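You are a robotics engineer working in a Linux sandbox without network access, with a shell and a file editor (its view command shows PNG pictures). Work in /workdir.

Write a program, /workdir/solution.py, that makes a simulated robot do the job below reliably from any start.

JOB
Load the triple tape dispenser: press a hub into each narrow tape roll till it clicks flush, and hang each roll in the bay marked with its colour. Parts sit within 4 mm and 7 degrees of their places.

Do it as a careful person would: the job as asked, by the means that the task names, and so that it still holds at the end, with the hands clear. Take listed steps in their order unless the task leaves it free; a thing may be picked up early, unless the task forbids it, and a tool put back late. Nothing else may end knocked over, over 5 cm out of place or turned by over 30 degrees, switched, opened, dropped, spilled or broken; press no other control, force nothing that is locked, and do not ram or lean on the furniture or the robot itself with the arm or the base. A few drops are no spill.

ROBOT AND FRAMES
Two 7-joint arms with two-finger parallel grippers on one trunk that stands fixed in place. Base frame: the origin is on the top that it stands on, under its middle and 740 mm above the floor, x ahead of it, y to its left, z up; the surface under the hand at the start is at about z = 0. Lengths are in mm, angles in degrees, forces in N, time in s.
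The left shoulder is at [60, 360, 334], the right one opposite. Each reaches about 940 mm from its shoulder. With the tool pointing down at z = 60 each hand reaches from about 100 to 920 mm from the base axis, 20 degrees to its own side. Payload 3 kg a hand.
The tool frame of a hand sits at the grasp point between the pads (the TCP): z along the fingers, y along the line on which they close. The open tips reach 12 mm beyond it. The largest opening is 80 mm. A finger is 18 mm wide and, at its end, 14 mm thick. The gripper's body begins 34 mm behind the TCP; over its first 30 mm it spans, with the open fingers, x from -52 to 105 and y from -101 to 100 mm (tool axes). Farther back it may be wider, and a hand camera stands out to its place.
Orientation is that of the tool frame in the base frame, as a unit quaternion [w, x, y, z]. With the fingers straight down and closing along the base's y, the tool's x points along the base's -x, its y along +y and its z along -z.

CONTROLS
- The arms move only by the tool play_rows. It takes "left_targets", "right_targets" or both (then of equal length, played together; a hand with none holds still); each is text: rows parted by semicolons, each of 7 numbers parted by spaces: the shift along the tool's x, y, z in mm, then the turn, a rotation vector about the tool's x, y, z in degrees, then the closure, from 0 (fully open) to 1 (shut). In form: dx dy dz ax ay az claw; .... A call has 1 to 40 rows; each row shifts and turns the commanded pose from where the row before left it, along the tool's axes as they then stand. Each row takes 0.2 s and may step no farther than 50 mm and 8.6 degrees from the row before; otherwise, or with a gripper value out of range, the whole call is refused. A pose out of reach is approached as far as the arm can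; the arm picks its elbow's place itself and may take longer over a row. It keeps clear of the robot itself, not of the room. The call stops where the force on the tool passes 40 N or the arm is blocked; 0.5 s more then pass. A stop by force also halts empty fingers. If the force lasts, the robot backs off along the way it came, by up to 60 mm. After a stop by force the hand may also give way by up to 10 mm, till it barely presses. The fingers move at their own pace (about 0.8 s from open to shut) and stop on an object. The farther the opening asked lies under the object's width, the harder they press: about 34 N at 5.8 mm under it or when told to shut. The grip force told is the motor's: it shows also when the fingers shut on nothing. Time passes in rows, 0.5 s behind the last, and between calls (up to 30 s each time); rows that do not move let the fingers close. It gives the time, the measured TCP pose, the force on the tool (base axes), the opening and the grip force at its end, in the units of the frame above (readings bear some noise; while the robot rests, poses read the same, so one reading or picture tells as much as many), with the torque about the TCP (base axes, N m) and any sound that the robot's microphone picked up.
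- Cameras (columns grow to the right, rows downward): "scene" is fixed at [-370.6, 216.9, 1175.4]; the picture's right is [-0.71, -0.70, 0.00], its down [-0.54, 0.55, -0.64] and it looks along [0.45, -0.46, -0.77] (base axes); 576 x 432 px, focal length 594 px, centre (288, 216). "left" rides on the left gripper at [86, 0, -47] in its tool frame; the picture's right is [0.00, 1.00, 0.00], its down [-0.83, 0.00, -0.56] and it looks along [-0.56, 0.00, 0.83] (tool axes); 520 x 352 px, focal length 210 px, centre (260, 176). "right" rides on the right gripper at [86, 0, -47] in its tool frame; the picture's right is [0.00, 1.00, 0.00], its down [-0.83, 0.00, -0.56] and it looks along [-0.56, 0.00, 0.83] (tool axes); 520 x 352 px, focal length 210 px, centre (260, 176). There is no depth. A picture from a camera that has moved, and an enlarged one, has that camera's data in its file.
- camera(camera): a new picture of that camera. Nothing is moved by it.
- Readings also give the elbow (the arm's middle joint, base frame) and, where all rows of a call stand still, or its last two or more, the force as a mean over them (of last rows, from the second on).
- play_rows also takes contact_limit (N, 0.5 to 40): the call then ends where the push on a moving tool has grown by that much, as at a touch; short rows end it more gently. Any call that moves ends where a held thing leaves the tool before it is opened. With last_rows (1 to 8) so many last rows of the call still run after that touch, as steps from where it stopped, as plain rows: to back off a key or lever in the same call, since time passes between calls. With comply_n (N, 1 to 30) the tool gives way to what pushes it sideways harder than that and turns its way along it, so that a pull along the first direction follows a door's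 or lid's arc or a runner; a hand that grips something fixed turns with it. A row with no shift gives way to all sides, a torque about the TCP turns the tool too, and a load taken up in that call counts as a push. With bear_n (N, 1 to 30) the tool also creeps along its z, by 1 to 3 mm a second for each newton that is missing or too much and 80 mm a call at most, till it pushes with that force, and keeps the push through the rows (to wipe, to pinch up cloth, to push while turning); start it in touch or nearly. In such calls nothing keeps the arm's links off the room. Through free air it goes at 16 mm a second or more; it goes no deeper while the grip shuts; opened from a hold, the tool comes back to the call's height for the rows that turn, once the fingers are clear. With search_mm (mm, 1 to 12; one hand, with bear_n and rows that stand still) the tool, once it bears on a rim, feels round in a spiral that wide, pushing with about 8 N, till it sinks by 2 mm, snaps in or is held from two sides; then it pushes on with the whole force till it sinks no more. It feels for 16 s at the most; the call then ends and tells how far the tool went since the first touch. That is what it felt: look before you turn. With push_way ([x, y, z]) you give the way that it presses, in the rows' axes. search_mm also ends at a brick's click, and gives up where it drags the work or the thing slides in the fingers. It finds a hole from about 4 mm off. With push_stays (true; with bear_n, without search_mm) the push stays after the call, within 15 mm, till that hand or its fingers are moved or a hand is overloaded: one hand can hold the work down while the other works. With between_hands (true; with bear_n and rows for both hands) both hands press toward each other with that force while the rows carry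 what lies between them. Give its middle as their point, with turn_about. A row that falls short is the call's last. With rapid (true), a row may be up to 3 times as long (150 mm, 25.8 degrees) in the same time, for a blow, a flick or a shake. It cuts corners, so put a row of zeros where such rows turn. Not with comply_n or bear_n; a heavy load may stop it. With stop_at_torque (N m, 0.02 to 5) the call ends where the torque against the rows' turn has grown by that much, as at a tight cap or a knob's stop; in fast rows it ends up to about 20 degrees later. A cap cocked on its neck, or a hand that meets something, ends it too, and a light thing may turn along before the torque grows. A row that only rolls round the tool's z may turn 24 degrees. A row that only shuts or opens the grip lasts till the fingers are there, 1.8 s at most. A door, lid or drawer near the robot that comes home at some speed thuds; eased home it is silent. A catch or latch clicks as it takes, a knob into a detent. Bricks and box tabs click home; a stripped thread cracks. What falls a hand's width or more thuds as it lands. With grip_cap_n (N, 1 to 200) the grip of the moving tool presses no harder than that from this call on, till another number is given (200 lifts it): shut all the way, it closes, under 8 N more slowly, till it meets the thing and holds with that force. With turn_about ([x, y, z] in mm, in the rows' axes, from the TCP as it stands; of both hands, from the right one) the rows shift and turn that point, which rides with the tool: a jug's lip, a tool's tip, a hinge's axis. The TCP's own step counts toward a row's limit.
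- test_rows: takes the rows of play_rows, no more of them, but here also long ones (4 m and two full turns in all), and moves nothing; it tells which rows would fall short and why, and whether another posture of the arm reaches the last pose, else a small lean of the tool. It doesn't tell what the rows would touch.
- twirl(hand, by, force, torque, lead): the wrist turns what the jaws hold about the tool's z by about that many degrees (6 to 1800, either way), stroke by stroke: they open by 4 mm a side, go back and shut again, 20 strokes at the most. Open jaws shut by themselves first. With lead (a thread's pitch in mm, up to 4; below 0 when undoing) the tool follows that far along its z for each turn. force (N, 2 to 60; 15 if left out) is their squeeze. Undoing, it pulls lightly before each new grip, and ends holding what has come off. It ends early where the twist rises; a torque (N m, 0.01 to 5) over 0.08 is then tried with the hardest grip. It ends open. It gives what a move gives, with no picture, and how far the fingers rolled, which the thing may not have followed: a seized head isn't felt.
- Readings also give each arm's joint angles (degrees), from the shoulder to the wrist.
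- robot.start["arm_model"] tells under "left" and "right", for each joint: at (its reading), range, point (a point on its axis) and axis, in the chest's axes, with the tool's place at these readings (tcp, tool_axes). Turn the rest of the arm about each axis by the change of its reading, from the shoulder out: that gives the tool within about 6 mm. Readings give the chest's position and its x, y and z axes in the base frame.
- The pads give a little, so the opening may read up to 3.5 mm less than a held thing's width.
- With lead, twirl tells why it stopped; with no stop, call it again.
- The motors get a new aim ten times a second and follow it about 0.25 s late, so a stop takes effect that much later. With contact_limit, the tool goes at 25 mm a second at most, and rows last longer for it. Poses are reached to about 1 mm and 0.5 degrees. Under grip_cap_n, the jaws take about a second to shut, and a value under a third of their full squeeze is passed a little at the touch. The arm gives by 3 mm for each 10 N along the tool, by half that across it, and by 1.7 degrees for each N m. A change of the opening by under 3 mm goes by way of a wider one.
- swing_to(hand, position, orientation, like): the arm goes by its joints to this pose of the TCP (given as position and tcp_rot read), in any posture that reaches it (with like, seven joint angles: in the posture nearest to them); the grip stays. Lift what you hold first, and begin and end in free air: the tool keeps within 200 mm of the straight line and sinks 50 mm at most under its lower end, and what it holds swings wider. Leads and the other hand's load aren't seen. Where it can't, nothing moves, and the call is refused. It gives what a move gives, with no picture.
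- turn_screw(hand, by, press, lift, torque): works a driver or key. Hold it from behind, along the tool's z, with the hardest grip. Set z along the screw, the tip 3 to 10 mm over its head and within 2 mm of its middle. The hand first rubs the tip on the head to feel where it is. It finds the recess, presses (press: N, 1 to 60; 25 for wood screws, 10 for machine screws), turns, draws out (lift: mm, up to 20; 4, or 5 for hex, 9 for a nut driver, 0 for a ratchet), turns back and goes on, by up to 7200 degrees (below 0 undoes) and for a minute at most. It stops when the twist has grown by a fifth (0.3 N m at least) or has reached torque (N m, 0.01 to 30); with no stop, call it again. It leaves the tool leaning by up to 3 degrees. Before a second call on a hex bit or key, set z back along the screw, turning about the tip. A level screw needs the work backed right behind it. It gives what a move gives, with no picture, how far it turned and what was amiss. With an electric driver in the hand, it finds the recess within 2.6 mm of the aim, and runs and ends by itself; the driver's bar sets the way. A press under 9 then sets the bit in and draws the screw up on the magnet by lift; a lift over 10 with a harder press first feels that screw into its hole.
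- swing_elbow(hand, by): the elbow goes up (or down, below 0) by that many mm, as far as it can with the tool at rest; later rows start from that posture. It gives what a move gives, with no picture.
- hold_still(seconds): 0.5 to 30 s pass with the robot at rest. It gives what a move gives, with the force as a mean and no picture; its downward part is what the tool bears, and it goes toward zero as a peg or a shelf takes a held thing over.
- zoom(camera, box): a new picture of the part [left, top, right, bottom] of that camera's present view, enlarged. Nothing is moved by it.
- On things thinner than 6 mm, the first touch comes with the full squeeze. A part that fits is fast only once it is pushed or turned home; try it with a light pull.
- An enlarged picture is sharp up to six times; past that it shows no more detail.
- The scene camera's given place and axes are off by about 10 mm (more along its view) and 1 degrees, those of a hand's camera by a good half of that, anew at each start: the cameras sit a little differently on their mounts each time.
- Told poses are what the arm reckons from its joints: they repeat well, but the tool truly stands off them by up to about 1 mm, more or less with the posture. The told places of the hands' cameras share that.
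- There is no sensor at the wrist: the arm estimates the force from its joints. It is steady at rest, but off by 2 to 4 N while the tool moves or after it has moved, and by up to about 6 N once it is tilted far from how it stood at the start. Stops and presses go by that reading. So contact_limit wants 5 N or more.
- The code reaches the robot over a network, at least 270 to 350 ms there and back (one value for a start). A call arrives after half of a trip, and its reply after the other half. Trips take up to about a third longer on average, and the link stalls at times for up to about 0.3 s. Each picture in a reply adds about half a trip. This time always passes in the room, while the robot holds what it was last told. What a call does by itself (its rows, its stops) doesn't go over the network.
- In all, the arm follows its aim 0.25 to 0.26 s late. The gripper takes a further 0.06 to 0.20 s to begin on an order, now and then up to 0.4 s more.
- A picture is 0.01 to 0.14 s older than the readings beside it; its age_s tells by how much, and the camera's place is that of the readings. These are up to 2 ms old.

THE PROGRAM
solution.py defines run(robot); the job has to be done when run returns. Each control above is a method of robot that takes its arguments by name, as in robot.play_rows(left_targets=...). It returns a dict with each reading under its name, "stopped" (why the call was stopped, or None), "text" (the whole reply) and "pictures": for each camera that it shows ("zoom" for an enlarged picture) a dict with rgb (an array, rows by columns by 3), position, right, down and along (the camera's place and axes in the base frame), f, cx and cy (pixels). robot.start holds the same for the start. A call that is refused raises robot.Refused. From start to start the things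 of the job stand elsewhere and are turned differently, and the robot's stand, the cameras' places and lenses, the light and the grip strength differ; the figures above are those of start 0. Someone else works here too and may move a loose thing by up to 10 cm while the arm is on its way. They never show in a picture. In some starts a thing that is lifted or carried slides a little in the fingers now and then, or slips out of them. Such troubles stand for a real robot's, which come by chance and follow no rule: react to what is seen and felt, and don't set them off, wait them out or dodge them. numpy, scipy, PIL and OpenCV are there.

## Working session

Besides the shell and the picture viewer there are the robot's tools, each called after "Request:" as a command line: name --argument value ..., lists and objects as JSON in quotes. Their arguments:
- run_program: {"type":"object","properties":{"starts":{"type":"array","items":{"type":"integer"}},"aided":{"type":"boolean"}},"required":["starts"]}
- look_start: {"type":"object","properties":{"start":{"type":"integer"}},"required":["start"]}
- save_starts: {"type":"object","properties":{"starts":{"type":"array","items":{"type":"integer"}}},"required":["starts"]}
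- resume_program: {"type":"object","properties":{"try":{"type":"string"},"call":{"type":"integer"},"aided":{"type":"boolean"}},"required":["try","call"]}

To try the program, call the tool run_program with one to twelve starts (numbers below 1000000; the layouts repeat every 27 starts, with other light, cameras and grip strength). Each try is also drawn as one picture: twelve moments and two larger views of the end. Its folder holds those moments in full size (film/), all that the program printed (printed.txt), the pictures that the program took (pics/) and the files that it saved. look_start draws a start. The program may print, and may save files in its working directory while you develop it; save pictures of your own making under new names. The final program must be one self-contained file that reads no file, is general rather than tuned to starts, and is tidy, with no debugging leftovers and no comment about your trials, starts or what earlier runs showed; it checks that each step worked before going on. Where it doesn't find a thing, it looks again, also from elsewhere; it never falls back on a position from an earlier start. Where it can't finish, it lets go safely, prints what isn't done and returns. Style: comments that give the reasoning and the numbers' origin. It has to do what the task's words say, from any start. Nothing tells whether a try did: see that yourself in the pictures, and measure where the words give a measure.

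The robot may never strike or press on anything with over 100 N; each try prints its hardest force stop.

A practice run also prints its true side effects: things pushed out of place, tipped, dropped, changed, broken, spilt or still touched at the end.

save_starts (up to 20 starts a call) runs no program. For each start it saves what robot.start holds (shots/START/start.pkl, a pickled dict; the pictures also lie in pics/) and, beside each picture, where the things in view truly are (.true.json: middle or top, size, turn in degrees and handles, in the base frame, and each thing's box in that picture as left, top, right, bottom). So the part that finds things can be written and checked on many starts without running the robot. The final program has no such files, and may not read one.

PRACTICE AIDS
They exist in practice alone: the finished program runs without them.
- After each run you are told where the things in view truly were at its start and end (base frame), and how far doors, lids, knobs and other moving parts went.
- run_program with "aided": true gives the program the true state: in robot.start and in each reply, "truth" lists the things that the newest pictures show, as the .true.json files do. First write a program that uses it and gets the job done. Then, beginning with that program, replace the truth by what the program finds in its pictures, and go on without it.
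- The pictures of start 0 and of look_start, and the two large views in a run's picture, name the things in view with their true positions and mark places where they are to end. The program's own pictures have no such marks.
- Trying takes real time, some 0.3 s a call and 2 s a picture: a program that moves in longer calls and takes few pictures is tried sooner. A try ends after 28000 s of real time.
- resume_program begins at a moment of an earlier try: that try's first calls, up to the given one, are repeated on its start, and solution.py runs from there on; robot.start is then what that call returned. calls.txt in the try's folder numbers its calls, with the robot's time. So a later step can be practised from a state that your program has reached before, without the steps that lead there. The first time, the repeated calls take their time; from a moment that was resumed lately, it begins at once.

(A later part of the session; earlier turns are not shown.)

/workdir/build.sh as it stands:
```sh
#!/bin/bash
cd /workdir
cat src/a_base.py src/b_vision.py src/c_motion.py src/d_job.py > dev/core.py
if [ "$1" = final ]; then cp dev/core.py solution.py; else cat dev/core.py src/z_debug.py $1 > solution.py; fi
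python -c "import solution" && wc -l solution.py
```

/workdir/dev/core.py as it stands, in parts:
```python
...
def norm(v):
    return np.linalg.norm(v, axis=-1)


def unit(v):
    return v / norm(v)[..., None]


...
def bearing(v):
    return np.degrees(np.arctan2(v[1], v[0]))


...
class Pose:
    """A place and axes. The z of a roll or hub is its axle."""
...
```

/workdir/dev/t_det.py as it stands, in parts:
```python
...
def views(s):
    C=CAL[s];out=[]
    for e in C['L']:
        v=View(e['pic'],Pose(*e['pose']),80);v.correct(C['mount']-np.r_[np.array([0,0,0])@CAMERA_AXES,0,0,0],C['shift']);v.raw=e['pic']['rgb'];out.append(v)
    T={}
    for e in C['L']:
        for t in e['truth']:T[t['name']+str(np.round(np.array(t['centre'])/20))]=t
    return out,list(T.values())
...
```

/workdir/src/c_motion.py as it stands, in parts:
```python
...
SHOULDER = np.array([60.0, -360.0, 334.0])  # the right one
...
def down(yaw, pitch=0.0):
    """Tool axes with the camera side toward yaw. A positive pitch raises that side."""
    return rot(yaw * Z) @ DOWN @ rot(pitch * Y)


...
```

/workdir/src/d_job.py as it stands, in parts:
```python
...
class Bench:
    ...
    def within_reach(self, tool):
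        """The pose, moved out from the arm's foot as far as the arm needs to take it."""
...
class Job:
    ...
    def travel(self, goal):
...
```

```bash
cd /workdir && cat src/c_motion.py src/z_debug.py
```

```text
# ------------------------------------------------------------------------------------ motion

SHOULDER = np.array([60.0, -360.0, 334.0])  # the right one
DOWN = np.diag([1.0, -1.0, -1.0])           # fingers down, camera side toward x


def down(yaw, pitch=0.0):
    """Tool axes with the camera side toward yaw. A positive pitch raises that side."""
    return rot(yaw * Z) @ DOWN @ rot(pitch * Y)


def posture(tool):
    """The right arm's joint angles for a pose with the elbow straight up, or None.

    The link offsets are those of the arm's model: upper arm (82.5, 316), forearm (-82.5, 384),
    hand (-88, 207). Each angle of the last joint fixes the wrist's place and so the arm; the
    right one has joint 6 square to the forearm. All ranges are cut by a few degrees.
    """
    q7 = np.radians(np.arange(-198.0, 108.0))
    cos, sin = np.cos(q7)[:, None], np.sin(q7)[:, None]
    x6, y6 = cos * tool.R[:, 0] - sin * tool.R[:, 1], sin * tool.R[:, 0] + cos * tool.R[:, 1]
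    wrist = tool.p + 88 * x6 - 207 * tool.axis - SHOULDER
    upper, fore = np.hypot(82.5, 316), np.hypot(82.5, 384)
    bend = np.clip((norm(wrist) ** 2 - upper ** 2 - fore ** 2) / (2 * upper * fore), -1, 1)
    q4 = np.arccos(bend) + np.arctan2(82.5, 316) + np.arctan2(82.5, 384)
    q1 = np.arctan2(wrist[:, 1], wrist[:, 0])
    q2 = np.arctan2(norm(wrist[:, :2]), wrist[:, 2]) - np.arctan2(
        82.5 - 82.5 * np.cos(q4) + 384 * np.sin(q4), 316 + 82.5 * np.sin(q4) + 384 * np.cos(q4))
    x4, y4, z4 = Rotation.from_euler("ZY", np.c_[q1, q2 + q4]).as_matrix().transpose(2, 0, 1)
    q5 = np.arctan2(-(x4 * y6).sum(1), (y4 * y6).sum(1))
    q6 = np.arctan2(-(z4 * x6).sum(1), z4 @ tool.axis)
    joints = np.degrees(np.c_[q1, q2, 0 * q1, q4, q5, q6, q7])
    skew = abs((z4 * y6).sum(1))
    skew += ((joints < [-140, -90, -1, 40, -75, -25, -200])
             | (joints > [140, 90, 1, 171, 75, 170, 110])).any(1)
    return joints[skew.argmin()] if skew.min() < 0.015 else None


def to_polar(tool):
    """A pose as the arm sees it: 1 / reach, azimuth, height, wrist turn and two tilts."""
    lean = np.cross(tool.axis, -Z)
    upright = rot(unit(lean + 1e-9) * np.degrees(np.arcsin(min(1, norm(lean))))) @ tool.R
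    azimuth = bearing(tool.p - SHOULDER)
    turn = (azimuth + 180 - bearing(upright[:, 0]) + 225) % 360 - 225  # joint 7's range
    return np.r_[1 / apart(tool.p, SHOULDER), azimuth, tool.p[2], turn,
                 rotvec(upright.T @ tool.R)[:2]]


def from_polar(polar):
    nearness, azimuth, z, turn, tilt_x, tilt_y = polar
    x, y, _ = SHOULDER + rot(azimuth * Z)[:, 0] / nearness
    return Pose([x, y, z], down(azimuth + 180 - turn) @ rot([tilt_x, tilt_y, 0]))


def grid(xs, ys, zs):
    return np.array(list(itertools.product(xs, ys, zs)), float)


# Points on the hand's hull in the tool frame: the gripper's body, the box on its back, the
# camera with its stalk, and the wrist.
HAND = np.r_[grid([-25, 0, 25], np.linspace(-100, 100, 9), [-34, -70, -105]),
             grid([-52], [-13, 13], [-40, -82]),
             grid([88], [-16, 16], [-34, -80]), grid([65, 105], [-16, 16], [-57]),
             *(55 * spokes(8) - z * Z for z in (130, 190, 250))]


def finger_points(opening):
    """Points on both fingers. They are 14 thick at the pads and flare out behind them."""
    finger = np.concatenate([grid([-9, 0, 9], [0, thick], [z])
                             for z, thick in ((12, 14), (0, 15), (-12, 21), (-24, 28))])
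    finger[:, 1] += opening / 2
    return np.r_[finger, finger * [1, -1, 1]]


def drum_points(radius):
    return np.r_[radius * spokes(16) + HALF * Z, radius * spokes(16) - HALF * Z]


def outside(excess):
    """The distance to a box from how far a point lies beyond its faces; below 0 inside."""
    return norm(np.maximum(excess, 0)) + np.minimum(excess.max(-1), 0)


def to_cylinder(points, pose, radius, half):
    local = pose.local(points)
    return outside(np.c_[norm(local[:, :2]) - radius, abs(local[:, 2]) - half]).min()


class Arm:
    """One arm with its gripper, and its latest readings."""

    def __init__(self, robot, side):
        self.robot, self.side = robot, side
        self.note(robot.start)
        self.closure = float(np.clip(1 - self.opening / 80, 0, 1))

    def note(self, reply):
        w, x, y, z = reply[f"{self.side}_tcp_rot"]
        self.pose = Pose(reply[f"{self.side}_position"],
                         Rotation.from_quat([x, y, z, w]).as_matrix())
        self.opening = reply[f"{self.side}_opening"]
        self.joints = np.array(reply[f"{self.side}_joint angles"])
        self.stopped = reply.get("stopped")
        self.snapped = "snap" in reply.get("text", "").partition("heard")[2]

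    def play(self, rows, **options):
        for first in range(0, len(rows), 40):
            text = ";".join(" ".join(f"{v:.3f}" for v in (*row, self.closure))
                            for row in rows[first:first + 40])
            self.note(self.robot.play_rows(**{f"{self.side}_targets": text}, **options))
            if self.stopped:
                break

    def rows(self, poses, step):
        rows, now = [], self.pose
        for pose in poses:
            turn = rotvec(now.R.T @ pose.R)
            n = int(max(norm(pose.p - now.p) / step, norm(turn) / 8)) + 1
            rows += [(*(pose.p - now.p) / n @ now.R @ rot(turn * i / n), *turn / n)
                     for i in range(n)]
            now = pose
        return rows

    def go(self, *poses, step=40):
        """Moves through free air, where any stop is a setback."""
        self.play(self.rows(poses, step))
        if self.stopped or norm(self.pose.p - poses[-1].p) > 12:
            raise Setback(f"the {self.side} hand did not get there ({self.stopped})")

    def feel(self, *poses, step=5):
        """Moves slowly till it touches something; tells how far from the goal it ended."""
        # The force reading wanders by up to 4 N in motion, so 8 N is a sure touch.
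        self.play(self.rows(poses, step), contact_limit=8)
        return norm(self.pose.p - poses[-1].p)

    def jaws(self, opening):
        if abs(1 - opening / 80 - self.closure) > 0.01:
            self.closure = 1 - opening / 80
            self.play([np.zeros(6)])

    def holds(self, width):
        """Whether the shut fingers are on something this wide; the pads give up to 3.5 mm."""
        return self.closure == 1 and width - 3.5 < self.opening < width + 3

    def swing(self, pose, like):
        x, y, z, w = Rotation.from_matrix(pose.R).as_quat().tolist()
        self.note(self.robot.swing_to(hand=self.side, position=pose.p.tolist(),
                                      orientation=[w, x, y, z], like=list(map(float, like))))
        if self.stopped:
            raise Setback(f"the {self.side} arm was stopped ({self.stopped})")


# A grip is the pose of the held part in the tool frame.

def pin_grip(pitch):
    """Across the pin, with the fingertips 2 mm over the hub's web."""
    return Pose((17.5 + abs(pitch) / 15) * Z, down(0, pitch)).inverse()


def wall_grip(pitch, side):
    """On a roll's wall, with the fingertips 4 mm over its lower face."""
    return Pose([0, side * WALL_R, 4 + abs(pitch) / 10], down(0, pitch)).inverse()


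EDGE_GRIP = Pose(WALL_R * Z, frame(Y, X))  # on both faces, with the fingers toward the axle
PITCHES = (0, 10, 20, 30, 40, -10, -20)    # leaning reaches the parts beside an arm's foot
# Openings on the way in: 9 to 13 mm of play a side, as far as the hub's rim and the bore allow.
PIN_OPEN, WALL_OPEN, EDGE_OPEN = 28.0, 36.0, 50.0



# ---- development logging
import pickle, time, traceback, sys, builtins
np.set_printoptions(precision=1, suppress=True, linewidth=200)
LOGF = globals().get('LOGF', 'log.txt')
def log(*a):
    with open(LOGF, 'a') as f: builtins.print(*a, file=f)
def print(*a): builtins.print(*a); log('PRINT', *a)
def _fmt(a):
    if isinstance(a, Part): return f'{a.colour or "hub"}{a.pose.p}t{a.pose.tilt:.1f}'
    if isinstance(a, Pose): return f'P{a.p}t{a.tilt:.1f}'
    if isinstance(a, (list, tuple)): return '[' + ','.join(map(_fmt, a)) + ']'
    if isinstance(a, View): return 'V'
    if isinstance(a, dict): return '{}'
    if isinstance(a, float): return f'{a:.2f}'
    return str(a)
class Spy:
    def __init__(s, r):
        s.r = r; s.start = r.start; s.Refused = r.Refused; s.rec = [('start', {}, r.start)]; s.T = {}; s.cpu = time.process_time()
    def __getattr__(s, n):
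        def call(**k):
            cpu = time.process_time() - s.cpu
            try: r = getattr(s.r, n)(**k)
            except s.Refused as e:
                s.rec.append((n, k, str(e))); log('REFUSED', n, e); raise
            s.rec.append((n, k, r))
            h = 'left' if 'left_targets' in k or k.get('hand') == 'left' else 'right'
            if h + '_position' in r:
                ex = [l[:150] for l in r['text'].split('\n') if not l.startswith(('time', 'left', 'right', 'chest'))]
                log(f'   {len(s.rec)-1} {sys._getframe(2).f_code.co_name} {n[:4]} {h[0]} t{r["time"]} cpu{cpu:.1f}', r[h + '_position'], 'F', np.round(r[h + '_contact_force']).astype(int).tolist(), 'op', r[h + '_opening'], 'q', np.round(r[h + '_joint angles']).astype(int).tolist(), ex or '')
            else:
                log(f'   {len(s.rec)-1} {n}')
                for t in r.get('truth') or []:
                    if 'leaflet' in t['name'] or not ('tape' in t['name'] or 'hub' in t['name']): continue
                    key = (t['name'], tuple(t['centre']), t['tilt'])
                    if key not in s.T: s.T[key] = 1; log('      TRUE', t['name'], t['centre'], t['yaw'], t['tilt'])
            s.cpu = time.process_time()
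            return r
        return call
def _trace(cls, names):
    for n in names:
        if not hasattr(cls, n): continue
        def wrap(f, n=n):
            def g(self, *a, **k):
                log('>', n, *map(_fmt, a)); r = f(self, *a, **k)
                log('<', n, *[_fmt(x) for x in a if isinstance(x, Part)], '=', _fmt(r), 'grip', _fmt(self.grip))
                if n == 'survey': log('  BENCH', _fmt(self.bench.parts()), _fmt(self.bench.dispenser), _fmt(self.bench.board), self.bench.pressed)
                return r
            return g
        setattr(cls, n, wrap(getattr(cls, n)))
_trace(Job, 'survey gather find take put carry press check_grip stand_up hang place_dispenser recover'.split())
_fit = fit
def fit(views, guess, outline, *a, **k):
    r = _fit(views, guess, outline, *a, **k); f = sys._getframe(1); c = f.f_code.co_name
    if c == 'settle': c = f.f_back.f_code.co_name
    if hasattr(Job, c) and c not in ('gather',): log('      fit', c, len(views), outline.__name__, _fmt(r))
    return r
_cal = calibrate
def calibrate(v):
    r = _cal(v); log('CAL', np.round(r[0], 2).tolist(), r[1]); return r
_run = run
def run(robot):
    spy = Spy(robot)
    try: _run(spy)
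    except Exception: print(traceback.format_exc()[-900:])
    if LOGF == 'log.txt': pickle.dump(spy.rec, open('rec.pkl', 'wb'))
```

```bash
cd /workdir && cat src/d_job.py
```

```text
# --------------------------------------------------------------------------------- the bench

class Part:
    """A roll (with its colour) or a hub, where it was last seen."""

    def __init__(self, pose, colour=None):
        self.pose, self.colour = pose, colour
        self.name = f"the {colour} roll" if colour else "a hub"
        self.radius = ROLL_R if colour else HUB_R
        self.outline = roll_outline(colour) if colour else hub_outline


class Bench:
    """What is known of the bench, and where the right hand has room on it."""

    def __init__(self):
        self.dispenser = self.board = None
        self.rolls, self.hubs = {}, []  # the hubs are those that are not yet fast in a roll
        self.pressed = set()            # the colours that have their hub

    def parts(self, but=()):
        return [part for part in (*self.rolls.values(), *self.hubs) if part not in but]

    def blockers(self, but=()):
        return [(part.pose, part.radius) for part in self.parts(but)]

    def bay(self, colour):
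        return self.dispenser @ Pose([BAY_X[colour], SLOT_Y, AXLE_Z], frame(X, Y))

    def hangs(self, roll):
        bay = self.bay(roll.colour)
        return (roll.colour in self.pressed and norm(roll.pose.p - bay.p) < 4
                and abs(roll.pose.axis @ bay.axis) > np.cos(np.radians(7)))

    def seated(self, roll):
        """Whether it lies flat with its middle over a hole; the pin has 10 mm of play there."""
        off = roll.pose.p - HALF * Z - self.board(HOLES)
        return roll.pose.tilt < 3 and norm(off).min() < 6

    def gap(self, points, but=()):
        """The least distance from the points to anything known."""
        # The feet of both arms, as wide as the robot keeps clear of them, and its pole.
        gaps = [to_cylinder(points, Pose([x, y, 0]), radius, 340)
                for x, y, radius in ((60, 360, 102), (60, -360, 102), (0, 0, 65))]
        gaps += [to_cylinder(points, part.pose, part.radius, HALF) for part in self.parts(but)]
        gaps += [to_cylinder(points, part.pose, PIN_R, PIN_HALF) for part in self.parts(but)]
        if self.dispenser:
            gaps.append(outside(abs(self.dispenser.local(points))
                                - [*DISPENSER_HALF, WALL_Z]).min())
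        return min(gaps)

    def overhang(self, points):
        """How far the points reach, on average, to where the leaflets or a wall may stand.

        The leaflets stand at the back, from x = 440 on; they are 265 high and lean back by
        half that. They begin 320 right of the dispenser at most, the side wall 580.
        """
        x, y, z = points.T
        y = y - self.dispenser.p[1] if self.dispenser else 0 * y
        leaflet = np.minimum.reduce([x - 440 - 0.45 * z, 285 - z, y + 330])
        return np.maximum(np.maximum(leaflet, -560 - y), 0).mean()

    def room(self, tool, opening, part=None):
        """The hand's least distance to anything; the fingers may touch the given part."""
        hull = tool(HAND)
        return min(self.gap(hull, [part]), hull[:, 2].min() - BOARD_Z,
                   self.gap(tool(finger_points(opening)), [part]))

    def best_hold(self, place, grip, opening, part):
        """The best tool pose that has the part at this place in this grip, and its cost.

        Rolls and hubs are round, so the hand is free to turn about their axle.
        """
        best = (np.inf, None)
        for turn in range(0, 360, 10):
            tool = place @ Pose(R=rot(turn * Z)) @ grip.inverse()
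            joints = posture(tool) if tool.axis[2] < -0.7 else None
            if joints is None:
                continue
            cost = (0.4 * tool.tilt + 0.03 * abs(joints[6]) + 0.5 * max(0, joints[3] - 162)
                    + 5 * self.overhang(tool(HAND)))
            if cost > best[0] or posture(above(tool)) is None:
                continue
            room = min(self.room(pose, opening, part) for pose in (tool, above(tool)))
            cost += 0.12 * max(0, 18 - room) ** 2
            if room > 3 and cost < best[0]:
                best = (cost, tool)
        return best

    def within_reach(self, tool):
        """The pose, moved out from the arm's foot as far as the arm needs to take it."""
        outward = unit((tool.p - SHOULDER) * [1, 1, 0])
        for extra in range(0, 260, 10):
            pose = tool + extra * outward
            if posture(pose) is not None and apart(pose(HAND), SHOULDER).min() > 104:
                return pose
        return tool

    def way(self, start, goal, opening, part, grip):
        """The lowest clear way round the arm's foot; a part that slips has not far to fall."""
        def room(tool):
            load = (tool @ grip)(drum_points(part.radius)) if part else tool.p[None]
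            over = self.overhang(np.r_[tool(HAND), load])
            return min(self.room(tool, opening, part), self.gap(load, [part]), 25) - 10 * over

        def raised(tool, height):
            return self.within_reach(tool + max(0, height - tool.p[2]) * Z)

        needed = min(room(start), room(goal), 22) - 2
        for height in (0, 110, 160, 200, 260, 330):
            corners = [start, raised(start, height), raised(goal, height), goal]
            poses = []
            for one, other in zip(corners, corners[1:]):
                a, b = to_polar(one), to_polar(other)
                n = int(np.ceil(max(norm(other.p - one.p) / 32, abs(b - a)[3:].max() / 7) - 0.01))
                poses += [self.within_reach(from_polar(a + (b - a) * (i + 1) / n))
                          for i in range(n)]
            if all(room(pose) > needed for pose in poses):
                break
        return [*poses[:-1], goal]


def above(tool, back=15.0):
    """Where a hold is approached from: 35 up, which frees pin and bore, then back along the
    fingers, which stays in reach beside the arm's foot."""
    return tool + (35 * Z - back * tool.axis)


def face_up(pose):
    return pose if pose.axis[2] > 0 else pose @ Pose(R=DOWN)


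def calibrate(views):
    """Finds how the camera sits on its mount, from marks and pins seen from several sides."""
    # The camera's told place has a small steady offset from the told TCP, which moves go by.
    offset = np.mean([view.offset for view in views], axis=0)
    sights = []  # view, pixel, height, and how sure that is: a hub may stand on bench or board
    for view in views:
        view.correct(np.zeros(6), offset)
        dispenser = dispenser_in(view)
        if dispenser:
            marks = dispenser([[x, MARK_Y, MARK_Z] for x in BAY_X.values()])
            sights += [(view, pixel, MARK_Z, 0.3) for pixel in view.pixel(marks)]
        for hub in standing_hubs(view):
            hub, support = fit([view], hub, pin_outline, FLAT, (2, 1.5))
            if support > 0.8:
                sights.append((view, view.pixel(hub(PIN_HALF * Z)), 2 * PIN_HALF + 1.5, 3.0))

    def misses(x):
        for view in views:
            view.correct(x[:6], offset)
        errors = [x[:3] / 5, x[3:6] / 0.6]  # a mount is off by about 5 mm and 0.6 degrees
        for point, group in zip(x[6:].reshape(-1, 3), groups):
            errors.append([(point[2] - group[0][2]) / group[0][3]])
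            errors += [(view.pixel(point) - pixel) / 0.25 for view, pixel, _, _ in group]
        return np.concatenate(errors)

    def spot(sight):
        return sight[0].ground(sight[1], sight[2])

    mount = np.zeros(6)
    for tolerance, loss in ((24, "soft_l1"), (8, "cauchy")):
        groups = [group for group in clusters(sights, spot, tolerance) if len(group) > 1]
        if sum(map(len, groups)) < 9:
            raise Setback("too few marks and pins were seen to calibrate the camera")
        x = least_squares(misses, np.r_[mount, *(spot(group[0]) for group in groups)],
                          loss=loss, f_scale=2).x
        mount = x[:6]
        misses(x)
    return mount, offset


def clusters(items, place, tolerance):
    groups = []
    for item in items:
        for group in groups:
            if apart(np.mean([place(member) for member in group], axis=0), place(item)) < tolerance:
                group.append(item)
                break
        else:
            groups.append([item])
    return groups


def settle(views, part, guess):
    """A lying part's pose from several views, level at its resting height if that fits."""
    pose, support = fit(views, guess, part.outline, FREE)
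    # A roll rests on the bench or a board; a hub on its pin, or on its drum over a hole.
    heights = np.array([HALF if part.colour else PIN_HALF, BOARD_Z + HALF])
    height = heights[abs(heights - pose.p[2]).argmin()]
    if abs(pose.p[2] - height) < 4 and pose.tilt < 4:
        return fit(views, Pose([*pose.p[:2], height]), part.outline, FLAT, (3, 2, 1.5))
    return pose, support


# ----------------------------------------------------------------------------------- the job

# The left arm waits high over its own side. It comes down by way of LEFT_VIA to LEFT_READY,
# where its hand points to the right with the fingers one over the other. With each pose go the
# joint angles that keep its elbow up.
LEFT_PARK = Pose([328, 172, 895], down(145, -65)), [35, -45, 0, 100, 0, 60, 0]
LEFT_VIA = Pose([350, 250, 550], down(180)), [21, -42, 0, 124, 0, 97, 21]
LEFT_READY = Pose([350, 30, 320], frame(-Y, -X)), [19, -18, 10, 162, 114, 77, -56]


class Job:
    def __init__(self, robot):
        self.robot = robot
        self.right, self.left = Arm(robot, "right"), Arm(robot, "left")
        self.bench = Bench()
        self.calibration = None
        self.view = None
        self.held = self.grip = None

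    # Moving and looking

    def travel(self, goal):
        arm = self.right
        arm.go(*self.bench.way(arm.pose, goal, arm.opening, self.held, self.grip))
        # The elbow drifts sideways on long ways, which costs reach; set it up again.
        joints = posture(goal)
        if joints is not None and goal.p[2] > 140 and abs(joints - arm.joints).max() > 25:
            with contextlib.suppress(self.robot.Refused):
                arm.swing(goal, joints)

    def look(self):
        picture = self.robot.camera(camera="right")["pictures"]["right"]
        self.view = View(picture, self.right.pose, self.right.opening)
        if self.calibration:
            self.view.correct(*self.calibration)
        return self.view

    def look_over(self, x, y, z=320.0, turn=0.0, pitch=30.0):
        """A picture from above (x, y). At a pitch of 30 the camera looks straight down."""
        tool = Pose([x, y, z], down(bearing([x, y] - SHOULDER[:2]) + 180 - turn, pitch))
        self.travel(self.bench.within_reach(tool))
        return self.look()

    def look_at(self, points, near):
        """A picture that shows the points, from a pose as close to the given one as will do."""
        def cost(tool):
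            view = self.view.moved(tool)
            view.opening = self.right.opening
            if self.held:
                view = view.past([(tool @ self.grip, self.held.radius)])
            slant = 1 - unit(view.eye.p - points)[:, 2].min()
            room = self.bench.room(tool, view.opening, self.held)
            return (600 * (1 - view.shows(points).mean()) + 1000 * max(0, slant - 0.25)
                    + 0.3 * norm(tool.p - near.p) + 100 * self.bench.overhang(tool(HAND))
                    + 30 * max(0, 15 - room) + 1000 * (posture(tool) is None))

        shifts = [0 * Z, *50 * spokes(8), *100 * spokes(8), *150 * spokes(8)]
        self.travel(min((self.bench.within_reach(near + shift) for shift in shifts), key=cost))
        return self.look()

    def begin(self):
        """Clears the bench of the left arm, and calibrates the right hand's camera."""
        for arm in (self.left, self.right):  # first up, clear of the leaflets
            arm.go(arm.pose + max(0, 340 - arm.pose.p[2]) * Z)
        self.left.go(LEFT_VIA[0])
        self.left.swing(*LEFT_PARK)
        views = [self.look_over(330, -40), self.look_over(430, -310)]
        landmarks = [hub.p for view in views for hub in standing_hubs(view)]
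        landmarks += [pose(MARK_Y * Y) for pose in map(dispenser_in, views) if pose]
        if not landmarks:
            raise Setback("neither a hub nor the dispenser is in sight")
        # Turn the wrist over the landmark where the arm is most at ease.
        x, y, _ = min(landmarks, key=lambda p: abs(apart(p, SHOULDER) - 420) + abs(p[0] - 280))
        views += [self.look_over(x, y, 200, turn, 0) for turn in (80, -5, -90, -175)]
        self.calibration = calibrate(views)
        return views[:2]

    def survey(self, views=()):
        """Finds all the things anew, from more and more places till none is missing."""
        bench, views = self.bench, list(views)
        self.right.jaws(80)
        found = [pose for pose in map(dispenser_in, views) if pose]
        bench.dispenser = found[0] if found else bench.dispenser
        middle = bench.dispenser.p[1] if bench.dispenser else -200
        spots = [(330, -270), (340, 60), (300, 260), (190, -240), (170, 200), (410, -400), (380, -90)]
        seen = {}
        for count, (x, y) in enumerate(spots):
            views.append(self.look_over(x, middle + y))
            for view in views:
                if view not in seen:
                    seen[view] = ([Part(lying_roll(view, colour), colour) for colour in BAY_X]
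                                  + [Part(pose) for pose in standing_hubs(view)])
            if count and not (missing := self.gather(seen)):
                return
        raise Setback(f"not found: {', '.join(missing)}")

    def gather(self, seen):
        """Merges the sightings of the views into the bench; tells what is missing."""
        bench, views = self.bench, list(seen)
        missing = []
        found = [(view, pose) for view in views if (pose := dispenser_in(view))]
        if found:
            self.place_dispenser(*found[-1])
        else:
            missing.append("the dispenser")
        sights = [(view, part) for view in reversed(views) for part in seen[view] if part.pose]
        bench.rolls, bench.hubs = {}, []
        for colour in (*BAY_X, None):
            if colour in bench.pressed and found and (pose := self.hanging(colour, views)):
                bench.rolls[colour] = Part(pose, colour)
                continue
            groups = clusters([s for s in sights if s[1].colour == colour],
                              lambda sight: sight[1].pose.p, 15)
            for group in sorted(groups, key=len, reverse=True):
                part = group[0][1]
                part.pose, support = settle([view for view, _ in group], part, part.pose)
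                if len(group) < 2 or support < 0.55:
                    continue
                if colour:
                    bench.rolls.setdefault(colour, part)
                elif all(apart(part.pose.p, roll.pose.p) > 20 for roll in bench.rolls.values()
                         if roll.colour in bench.pressed):
                    bench.hubs.append(part)
        missing += [f"the {colour} roll" for colour in BAY_X if colour not in bench.rolls]
        if len(bench.hubs) + len(bench.pressed) < 3:
            missing.append("a hub")
        board = roll_board([view.past(bench.blockers()) for view in views])
        bench.board = board or bench.board
        return missing if board else [*missing, "the roll board"]

    def place_dispenser(self, view, pose):
        guess = pose + (view.ground(view.pixel(pose([0, MARK_Y, MARK_Z])), MARK_Z)
                        - pose([0, MARK_Y, MARK_Z]))
        self.bench.dispenser = fit([view], guess, marks_outline, FLAT_TURN, (3, 1.5))[0]

    def hanging(self, colour, views):
        """The pose of this roll if it stands in one of the bays."""
        for bay in map(self.bench.bay, BAY_X):
            def outline(eye):  # only what stands out over the walls
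                return [(contrast, *(a[bay(edge[0])[:, 2] > WALL_Z + 4] for a in edge))
                        for contrast, *edge in roll_outline(colour)(eye)]
            pose, support = fit(views, bay, outline, np.array([20, 20, 5, 1, 1, 0]), (4, 2.5, 1.5))
            rim = pose(drum_points(ROLL_R) * [1, 1, 0.7])
            top = rim[rim[:, 2] > WALL_Z + 10]
            if support > 0.6 and max(share_of(view, colour, top) for view in views) > 0.5:
                return pose
        return None

    def find(self, part, near):
        """Looks at a lying part from close by and updates its pose. Gives the view."""
        view = self.look_at(part.pose(drum_points(part.radius + 8)), near)
        if self.held:
            view = view.past([(view.tool @ self.grip, self.held.radius)])
        if part.colour:
            guesses = [lying_roll(view, part.colour)]
        else:
            others = self.bench.parts(but=[part])
            guesses = [pose for pose in standing_hubs(view)
                       if all(apart(pose.p, other.pose.p) > 20 for other in others)]
        for guess in [part.pose, *filter(None, guesses)]:
            pose, support = settle([view], part, guess)
            if support > 0.65:
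                part.pose = pose
                return view
        raise Setback(f"{part.name} is no longer where it was")

    # Taking and putting down

    def hold_for(self, place, grip, opening, part):
        tool = self.bench.best_hold(place, grip, opening, part)[1]
        if tool is None:
            raise Setback(f"there is no room for the hand with {part.name}")
        return tool

    def take(self, part, grip, opening, width):
        arm = self.right
        arm.jaws(opening)
        tool = self.hold_for(part.pose, grip, opening, part)
        views = [self.find(part, above(tool, 100))]
        tool = self.hold_for(part.pose, grip, opening, part)
        self.travel(above(tool))
        # A second, slanted view gives height and tilt, and shows that the part is still there.
        views.append(self.look())
        part.pose, _ = settle(views, part, part.pose)
        if fit(views[1:], part.pose, part.outline, FLAT / 50, (2, 1.5))[1] < 0.45:
            raise Setback(f"{part.name} has moved")
        tool = Pose(part.pose.p, frame(part.pose.axis, (tool @ grip).R[:, 0])) @ grip.inverse()
        arm.go(tool + 30 * part.pose.axis)
        if arm.feel(tool) > 4:
            raise Setback(f"the fingers met something on the way to {part.name}")
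        arm.jaws(0)
        if not arm.holds(width):
            arm.jaws(opening)
            raise Setback(f"the fingers missed {part.name}")
        self.held, self.grip = part, arm.pose.inverse() @ tool @ grip
        arm.go(tool + 30 * Z, above(tool), step=15)

    def check_grip(self, view):
        """Measures how the held part sits now; it can slide and pivot between the pads."""
        part = self.held
        guess = view.tool @ self.grip
        pose, support = fit([view], guess, part.outline, np.array([10, 2, 5, 1, 10, 0]),
                            (12, 8, 5, 3, 2))
        if support < 0.4:
            raise Setback(f"{part.name} does not sit in the hand as it should")
        self.grip = view.tool.inverse() @ pose

    def release(self, opening):
        arm = self.right
        arm.jaws(opening)
        self.held.pose = arm.pose @ self.grip
        self.held = self.grip = None
        arm.go(arm.pose + 30 * Z, above(arm.pose), step=20)

    def put(self, place, opening):
        tool = self.hold_for(place, self.grip, opening, self.held)
        self.travel(above(tool))
        self.right.go(tool + 30 * Z)
        self.right.feel(tool + 0.5 * Z)
        self.release(opening)

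    def carry(self, roll, spot):
        """Moves a roll to lie at the spot: by its pin if it has one, else by its wall."""
        place = Pose(spot + HALF * Z)
        if roll.colour in self.bench.pressed:
            grips, opening, width = map(pin_grip, PITCHES), PIN_OPEN, 2 * PIN_R
        else:
            grips = itertools.starmap(wall_grip, itertools.product(PITCHES[:5], (1, -1)))
            opening, width = WALL_OPEN, ROLL_R - BORE_R
        grip = min(grips, key=lambda grip: sum(
            self.bench.best_hold(pose, grip, opening, roll)[0] for pose in (roll.pose, place)))
        self.take(roll, grip, opening, width)
        self.put(place, opening)

    # Pressing

    def press(self, hub, roll, grip):
        arm, bench = self.right, self.bench
        self.check_seat(roll, self.hold_for(roll.pose, grip, PIN_OPEN, roll))
        self.take(hub, grip, PIN_OPEN, 2 * PIN_R)
        for _ in range(3):
            tool = self.hold_for(roll.pose, self.grip, PIN_OPEN, roll)
            self.check_seat(roll, tool)
            self.check_grip(self.view)
            tool = self.hold_for(roll.pose, self.grip, PIN_OPEN, roll)
            self.travel(above(tool))
            view = self.look()
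            arm.go(tool + 30 * Z)
            arm.feel(tool, step=3)
            if (arm.pose.p - tool.p)[2] < 12:  # it has entered; on the rim it stops 24 short
                break
            arm.go(above(tool), step=15)
        else:
            raise Setback(f"the hub does not enter {roll.name}")
        snapped = arm.snapped
        # The catch takes at under 10 N; 20 N leaves the drum on the board, flush with the roll.
        arm.play([np.zeros(6)] * 8, bear_n=20, push_way=(-Z @ arm.pose.R).tolist())
        snapped |= arm.snapped
        proud = (arm.pose.p - tool.p)[2]
        arm.play([np.r_[5 * Z @ arm.pose.R, 0, 0, 0]])  # the arm gave 6 mm under that push
        self.release(PIN_OPEN)
        if not snapped and proud > 1.5:
            raise Setback(f"the hub has not snapped into {roll.name}")
        bench.hubs.remove(hub)
        bench.pressed.add(roll.colour)

    def check_seat(self, roll, tool):
        """Makes sure that the roll lies flat, and that a hole shows through its bore."""
        view = self.find(roll, above(tool, 120))
        hole, support = fit([view], Pose(roll.pose.p - HALF * Z), hole_outline, FLAT, (7, 4, 2))
        if roll.pose.tilt > 3 or support < 0.5 or apart(hole.p, roll.pose.p) > 7:
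            raise Setback(f"{roll.name} does not lie over a hole")

    # Hanging

    def stand_up(self, roll):
        """Changes the grip from the pin to the faces, with the left hand turning the roll."""
        right, left = self.right, self.left
        # Beside the dispenser, and so high that the left hand's body passes over hung rolls.
        y = self.bench.dispenser.p[1]
        middle = np.array([360, min(y - 190 if y > -290 else y + 190, -120), 250])
        level = Pose(middle, frame(Z, -Y))
        self.travel(level @ self.grip.inverse())
        left.jaws(EDGE_OPEN)
        left.swing(*LEFT_VIA)
        left.swing(*LEFT_READY)
        hold = Pose(middle + WALL_R * Y, LEFT_READY[0].R)
        left.go(hold + 60 * Y)
        self.check_grip(self.look())
        right.go(level @ self.grip.inverse())
        left.go(hold + 28 * Y)
        if left.feel(hold) > 4:
            raise Setback("the left hand met the roll too early")
        left.jaws(0)
        if not left.holds(2 * HALF):
            raise Setback(f"the left hand missed {roll.name}")
        self.release(PIN_OPEN)
        over = Pose(middle + 130 * Z, down(-90))
        right.go(over + -60 * Y)
        right.jaws(EDGE_OPEN)
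        left.go(Pose(hold.p, frame(-Y, -Z)))
        right.go(over + -30 * Z)
        roll.pose, support = fit([self.look()], Pose(middle, frame(X, Y)), roll.outline,
                                 np.array([20, 20, 5, 2, 2, 0]), (10, 6, 3, 2))
        if support < 0.4 or not left.holds(2 * HALF):
            raise Setback(f"the left hand has lost {roll.name}")
        tool = Pose(roll.pose.p + WALL_R * Z, over.R)
        right.go(tool + 28 * Z)
        right.feel(tool)
        right.jaws(0)
        if not right.holds(2 * HALF):
            raise Setback(f"the right hand missed {roll.name}")
        self.held, self.grip = roll, EDGE_GRIP
        left.jaws(EDGE_OPEN)
        left.go(left.pose + 60 * Y, Pose(LEFT_READY[0].p, left.pose.R))
        left.swing(*LEFT_VIA)
        left.swing(*LEFT_PARK)

    def hang(self, roll):
        arm, bench = self.right, self.bench

        def hold():
            bay = bench.bay(roll.colour)
            cost, tool = min((bench.best_hold(place, self.grip, 34, roll)
                              for place in (bay, bay @ Pose(R=DOWN))), key=lambda way: way[0])
            if tool is None:
                raise Setback(f"the {roll.colour} bay is out of reach")
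            return tool

        marks = bench.dispenser(grid([-76, -25, 25, 76], [MARK_Y - 18, MARK_Y + 18], [MARK_Z]))
        view = self.look_at(marks, above(hold(), 115))
        pose = dispenser_in(view)
        if not pose:
            raise Setback("the dispenser's marks are not in sight")
        self.place_dispenser(view, pose)
        pose, support = fit([view], view.tool @ self.grip, roll.outline,
                            np.array([10, 10, 0.3, 0.2, 0.2, 0]), (12, 8, 5, 3, 2))
        self.grip = view.tool.inverse() @ pose
        tool = hold()
        self.travel(tool + 130 * Z)
        arm.go(tool + 85 * Z)
        arm.go(tool + 82 * Z)
        arm.feel(tool + -12 * Z, step=3)
        self.look()
        arm.play([np.r_[2 * Z @ arm.pose.R, 0, 0, 0]])
        self.release(34)

    # Choosing the next step

    def pin_costs(self, part, place=None):
        return np.array([self.bench.best_hold(place or part.pose, pin_grip(pitch), PIN_OPEN,
                                              part)[0] for pitch in PITCHES])

    def step(self):
        """Does the next thing that is due; tells whether there was one."""
        bench = self.bench
        bare = [roll for roll in bench.rolls.values() if roll.colour not in bench.pressed]
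        holes = bench.board(HOLES)

        def free(hole, roll):
            return bench.gap(hole + HALF * Z + drum_points(ROLL_R), [roll]) > 4 and all(
                apart(part.pose.p, hole) > ROLL_R for part in bench.parts([roll]))

        moves = [(roll, hole) for roll in bare for hole in holes
                 if not bench.seated(roll) and free(hole, roll)
                 and self.pin_costs(roll, Pose(hole + HALF * Z)).min() < np.inf]
        if moves:
            self.carry(*min(moves, key=lambda move: apart(move[0].pose.p, move[1])))
            return True

        # A hub goes in with the lean that it was taken with, so pair them to suit both ends.
        seated = list(filter(bench.seated, bare))[:len(bench.hubs)]
        if seated:
            costs = {part: np.minimum(self.pin_costs(part), 1000) for part in seated + bench.hubs}
            hubs = min(itertools.permutations(bench.hubs, len(seated)), key=lambda hubs: sum(
                (costs[hub] + costs[roll]).min() for hub, roll in zip(hubs, seated)))
            for hub, roll in zip(hubs, seated):
                cost = costs[hub] + costs[roll]
                if cost.min() < 1000:
                    self.press(hub, roll, pin_grip(PITCHES[cost.argmin()]))
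                    return True

        ready = [roll for roll in bench.rolls.values() if roll not in bare and roll.pose.tilt < 45]
        for roll in ready:
            cost = self.pin_costs(roll)[:2]
            if cost.min() < np.inf:
                self.take(roll, pin_grip(PITCHES[cost.argmin()]), PIN_OPEN, 2 * PIN_R)
                self.stand_up(roll)
                self.hang(roll)
                return True
        for roll in ready:
            hole = max((hole for hole in holes if free(hole, roll)), key=lambda p: apart(p, SHOULDER))
            self.carry(roll, hole)
            return True
        return False


def run(robot):
    job = Job(robot)
    job.survey(job.begin())
    while job.step():
        pass
    job.survey()
```

View /workdir/start0/pics/000_scene.png

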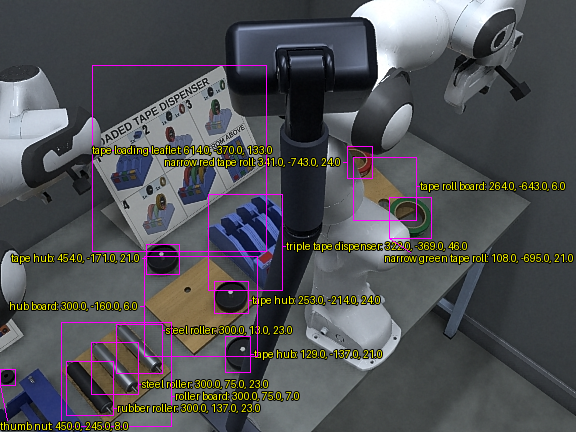

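```bash
cd /workdir && ls runs | tail -20; cat runs/013_start2/log.txt | cut -c1-220; cat dev/t_plan.py; cat dev/truth.py; cat dev/mont.py
```

```text
007_start21
007_start3
007_start5
008_start5
009_start5
010_start5
011_start5
012_start0
012_start1
012_start13
012_start14
012_start17
012_start18
012_start19
012_start2
012_start21
012_start3
012_start7
012_start9
013_start2
   1 go play l t0.9 cpu0.0 [499.7, 330.2, 349.5] F [0, 0, -1] op 80.0 q [3, -19, 0, 136, 0, 63, 4] 
   2 go play r t1.9 cpu0.0 [512.9, -164.6, 373.2] F [0, 0, 0] op 80.0 q [17, -11, 6, 125, 1, 66, 22] 
   3 go play l t4.2 cpu0.0 [349.7, 250.0, 549.8] F [-1, -2, 0] op 80.0 q [8, -42, 8, 124, 5, 98, 14] 
   4 begin swin l t6.1 cpu0.0 [328.1, 171.8, 894.6] F [-2, 0, -2] op 80.0 q [34, -45, 0, 100, 1, 60, 0] 
   5 go play r t8.6 cpu0.0 [330.7, -40.2, 320.1] F [0, -2, 0] op 80.0 q [31, -2, 18, 121, 0, 92, -1] 
   6 camera
      TRUE triple tape dispenser [268.0, 19.0, 46.0] -87.0 0
      TRUE narrow red tape roll [465.0, -282.0, 24.0] 6.0 0
      TRUE narrow green tape roll [330.0, -408.0, 20.0] -56.0 8
      TRUE narrow yellow tape roll [288.0, -182.0, 24.0] -162.0 0
      TRUE tape hub [257.0, 318.0, 24.0] 78.0 0
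      TRUE tape hub [337.0, 245.0, 24.0] 78.0 0
      TRUE tape hub [234.0, 212.0, 24.0] 78.0 0
      TRUE tape roll board [357.0, -243.0, 6.0] -82.0 0
      TRUE hub board [292.0, 255.0, 6.0] -102.0 0
   7 go play r t11.9 cpu0.1 [428.6, -310.7, 320.0] F [-1, 0, 1] op 80.0 q [10, -10, -2, 130, 0, 91, 0] 
   8 camera
   9 go play r t16.5 cpu0.5 [185.4, 5.0, 198.5] F [-1, -1, 1] op 80.0 q [34, -19, 40, 157, 18, 39, 67] 
   10 travel swin r t18.6 cpu0.0 [185.2, 4.6, 200.2] F [0, -1, 1] op 80.0 q [69, -15, 2, 158, 1, 37, 79] 
   11 camera
   12 go play r t22.7 cpu0.1 [185.2, 4.7, 199.9] F [0, 0, 1] op 80.0 q [80, -15, -10, 157, -4, 38, -2] 
   13 camera
   14 go play r t26.8 cpu0.1 [185.5, 4.9, 199.8] F [-1, 0, 2] op 80.0 q [92, -16, -22, 157, -10, 38, -83] 
   15 camera
   16 go play r t31.0 cpu0.1 [185.4, 4.5, 200.1] F [0, -1, 1] op 80.0 q [105, -18, -36, 157, -17, 39, -163] 
   17 travel swin r t33.1 cpu0.0 [185.0, 4.8, 200.4] F [1, 0, 2] op 80.0 q [71, -15, 0, 157, 0, 38, -175] 
   18 camera
CAL [5.56, 4.15, -0.18, -0.19, 0.53, -0.25] [-0.7 -0.6  0.6]
> survey [V,V]
   19 go play r t43.6 cpu1.1 [318.2, -191.2, 291.3] F [-1, -1, 1] op 80.0 q [17, -30, 23, 151, -3, 76, -38] 
   20 go play r t46.9 cpu0.0 [329.2, -251.6, 318.5] F [2, 0, 0] op 80.0 q [3, -26, 18, 144, 5, 91, -7] 
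   21 camera
   22 go play r t52.1 cpu1.2 [339.2, 79.0, 318.3] F [0, -2, 1] op 80.0 q [24, 19, 38, 98, -8, 98, 7] 
   23 travel swin r t54.3 cpu0.0 [339.6, 79.3, 319.9] F [-1, 0, 0] op 80.0 q [58, 15, 0, 98, 0, 97, 0] 
   24 camera
> gather {}
> place_dispenser V P[268.7  19.5   0.1]t0.0
      fit place_dispenser 1 marks_outline [P[268.6  19.5   0. ]t0.0,1.00]
< place_dispenser = None grip None
< gather = [a hub] grip None
   25 go play r t59.2 cpu1.5 [304.6, 254.2, 319.8] F [-1, -1, 0] op 80.0 q [67, 58, 5, 28, -4, 124, 1] 
PRINT ~~^^^^^
  File "solution.py", line 1239, in run
    job.survey(job.begin())
    ~~~~~~~~~~^^^^^^^^^^^^^
  File "solution.py", line 1288, in g
    log('>', n, *map(_fmt, a)); r = f(self, *a, **k)
                                    ~^^^^^^^^^^^^^^^
  File "solution.py", line 927, in survey
    views.append(self.look_over(x, middle + y))
                 ~~~~~~~~~~~~~~^^^^^^^^^^^^^^^
  File "solution.py", line 880, in look_over
    self.travel(self.bench.within_reach(tool))
    ~~~~~~~~~~~^^^^^^^^^^^^^^^^^^^^^^^^^^^^^^^
  File "solution.py", line 863, in travel
    arm.go(*self.bench.way(arm.pose, goal, arm.opening, self.held, self.grip))
    ~~~~~~^^^^^^^^^^^^^^^^^^^^^^^^^^^^^^^^^^^^^^^^^^^^^^^^^^^^^^^^^^^^^^^^^^^^
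  File "solution.py", line 602, in go
    raise Setback(f"the {self.side} hand did not get there ({self.stopped})")
<run_path>.Setback: the right hand did not get there (None)

import sys,time;sys.path.insert(0,'dev')
from truth import *
from core import *
np.set_printoptions(precision=0,suppress=True,linewidth=200)
def mk(s):
    T=truth(s);b=Bench();oth=[]
    for t in T:
        P=Pose(t['centre'],rot(t['yaw']*Z));n=t['name']
        if 'disp' in n:b.dispenser=P+-46*Z
        elif 'narrow' in n:b.rolls[n.split()[1]]=Part(P,n.split()[1])
        elif n=='tape hub':b.hubs.append(Part(P))
        elif n=='tape roll board':b.board=P+-6*Z
        elif 'loading leaflet' in n:L=P+-133*Z
    return b,L
def real(b,L,tool):
    pts=tool(HAND);l=L.local(pts)
    leaf=np.maximum.reduce([abs(l[:,0])-210,(-96+0.5*l[:,2]-l[:,1])*0.89,l[:,2]-265]).min()
    y=pts[:,1]-b.dispenser.p[1];rol=np.maximum.reduce([349-y,abs(pts[:,0]-275)-110,pts[:,2]-41]).min()
    return round(leaf),round(rol)
if __name__=='__main__':
  for s in range(27):
    b,L=mk(s);o=[];t0=time.time()
    for h in b.hubs:
        r=[b.best_hold(h.pose,pin_grip(p),28,h) for p in PITCHES];c=np.array([x[0] for x in r]);re=[real(b,L,x[1]) for x in r if x[1]]
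        if c.min()>16:o.append(f'hub{h.pose.p[:2]}{c}{re}')
    for h in b.rolls.values():
        r=[b.best_hold(h.pose,wall_grip(p,sd),36,h) for p in PITCHES[:5] for sd in(1,-1)];c=np.array([x[0] for x in r]);re=[real(b,L,x[1]) for x in r if x[1]]
        if c.min()>16:o.append(f'roll{h.pose.p[:2]}{c}{np.min(re,initial=99)}')
    if b.board:
      b.rolls={c:Part(Pose(h+12*Z),c) for c,h in zip(BAY_X,b.board(HOLES))}
      for h in b.rolls.values():
        r=[b.best_hold(h.pose,pin_grip(p),28,h) for p in PITCHES];c=np.array([x[0] for x in r]);re=[real(b,L,x[1]) for x in r if x[1]]
        if c.min()>16:o.append(f'hole{h.pose.p[:2]}{c}{np.min(re,initial=99)}')
    b.hubs=[];b.rolls={c:Part(b.bay(c),c) for c in BAY_X}
    for h in b.rolls.values():
        c,t=min((b.best_hold(p,EDGE_GRIP,34,h) for p in(h.pose,h.pose@Pose(R=DOWN))),key=lambda x:x[0])
        if c>40:o.append(f'bay{h.pose.p[:2]}{c:.0f} {t and round(t.tilt)}')
    print(s,round(time.time()-t0,1),*o,sep='\n   ' if o else ' ')
import json,glob,pickle,numpy as np
def truth(s):
    T={}
    for f in glob.glob(f'/workdir/shots/{s}/pics/*.true.json'):
        d=json.load(open(f));d=d if isinstance(d,list) else d['things']
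        for t in d:T[t['name']+str(t['centre'])]=t
    f=glob.glob(f'/workdir/runs/012_start{s}/log.pkl')
    if f:
        for e in pickle.load(open(f[0],'rb')):
            for t in e['truth']:
                if not any(u['name']==t['name'] and np.linalg.norm(np.subtract(u['centre'],t['centre']))<5 for u in T.values()):T[t['name']+str(t['centre'])]=t
    return list(T.values())
import sys,cv2,numpy as np
out=sys.argv[1]; n=int(sys.argv[2]); fs=sys.argv[3:]
ims=[cv2.imread(f) for f in fs]
H=max(i.shape[0] for i in ims);W=max(i.shape[1] for i in ims)
rows=(len(ims)+n-1)//n
M=np.zeros((rows*H,n*W,3),np.uint8)
for k,i in enumerate(ims):
    i=i.copy(); cv2.putText(i,fs[k].split('/')[-1][:-4],(3,14),0,0.5,(0,255,255),1)
    M[k//n*H:k//n*H+i.shape[0],k%n*W:k%n*W+i.shape[1]]=i
cv2.imwrite(out,M)
```

```bash
cd /workdir && python - <<'E'
import re
p='src/d_job.py';s=open(p).read()
s=s.replace('''        tool = Pose([x, y, z], down(bearing([x, y] - SHOULDER[:2]) + 180 - turn, pitch))
        self.travel(self.bench.within_reach(tool))
''','''        out = np.array([x, y, SHOULDER[2]]) - SHOULDER
        short = max(0, norm(out) - 540)  # what lies farther out is looked at aslant
        axes = down(bearing(out) + 180 - turn, pitch - np.degrees(np.arctan(short / z)))
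        self.travel(self.bench.within_reach(Pose([x, y, z] - short * unit(out), axes)))
''')
s=s.replace("        return views[:2]\n","        return views\n")
open(p,'w').write(s)
E
./build.sh
```

```text
1311 solution.py
```

Request:
run_program --starts '[2]' --aided true

```text
start 2: the program ran to its end; ended at 106 s after 47 calls; force stops 0; side effects: none; picture: runs/014_start2/film.png
truly, at the start (base frame, mm): triple tape dispenser middle [268.0, 19.0, 46.0], turned -87.0 degrees; narrow red tape roll middle [465.0, -282.0, 24.0], turned 6.0 degrees; narrow green tape roll middle [330.0, -408.0, 20.0], turned -56.0 degrees; narrow yellow tape roll middle [288.0, -182.0, 24.0], turned -162.0 degrees; tape hub middle [257.0, 318.0, 24.0], turned 78.0 degrees; tape hub middle [337.0, 245.0, 24.0], turned 78.0 degrees; tape hub middle [234.0, 212.0, 24.0], turned 78.0 degrees; tape loading leaflet middle [614.0, 30.0, 133.0], turned -90.0 degrees; steel roller middle [300.0, 413.0, 23.0], turned 90.0 degrees; tape roll board middle [357.0, -243.0, 6.0], turned -82.0 degrees; hub board middle [292.0, 255.0, 6.0], turned -102.0 degrees; steel roller middle [300.0, 475.0, 23.0], turned 90.0 degrees; roller board middle [300.0, 475.0, 7.0], turned -90.0 degrees; rubber roller middle [300.0, 537.0, 23.0], turned 90.0 degrees
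truly, at the end (base frame, mm): triple tape dispenser middle [268.0, 19.0, 46.0], turned -87.0 degrees; narrow red tape roll middle [417.0, -235.0, 24.0], turned -4.0 degrees; narrow green tape roll middle [239.0, -449.0, 12.0], turned -54.0 degrees; narrow yellow tape roll middle [288.0, -182.0, 24.0], turned -162.0 degrees; tape hub middle [257.0, 318.0, 24.0], turned 78.0 degrees; tape hub middle [337.0, 245.0, 24.0], turned 78.0 degrees; tape hub middle [234.0, 212.0, 24.0], turned 78.0 degrees; tape roll board middle [357.0, -243.0, 6.0], turned -82.0 degrees
~~~~~~^^
  File "solution.py", line 1209, in step
    self.carry(*min(moves, key=lambda move: apart(move[0].pose.p, move[1])))
    ~~~~~~~~~~^^^^^^^^^^^^^^^^^^^^^^^^^^^^^^^^^^^^^^^^^^^^^^^^^^^^^^^^^^^^^^
  File "solution.py", line 1290, in g
    log('>', n, *map(_fmt, a)); r = f(self, *a, **k)
                                    ~^^^^^^^^^^^^^^^
  File "solution.py", line 1073, in carry
    self.take(roll, grip, opening, width)
    ~~~~~~~~~^^^^^^^^^^^^^^^^^^^^^^^^^^^^
  File "solution.py", line 1290, in g
    log('>', n, *map(_fmt, a)); r = f(self, *a, **k)
                                    ~^^^^^^^^^^^^^^^
  File "solution.py", line 1021, in take
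    tool = self.hold_for(part.pose, grip, opening, part)
  File "solution.py", line 1013, in hold_for
    raise Setback(f"there is no room for the hand with {part.name}")
<run_path>.Setback: there is no room for the hand with the green roll
```

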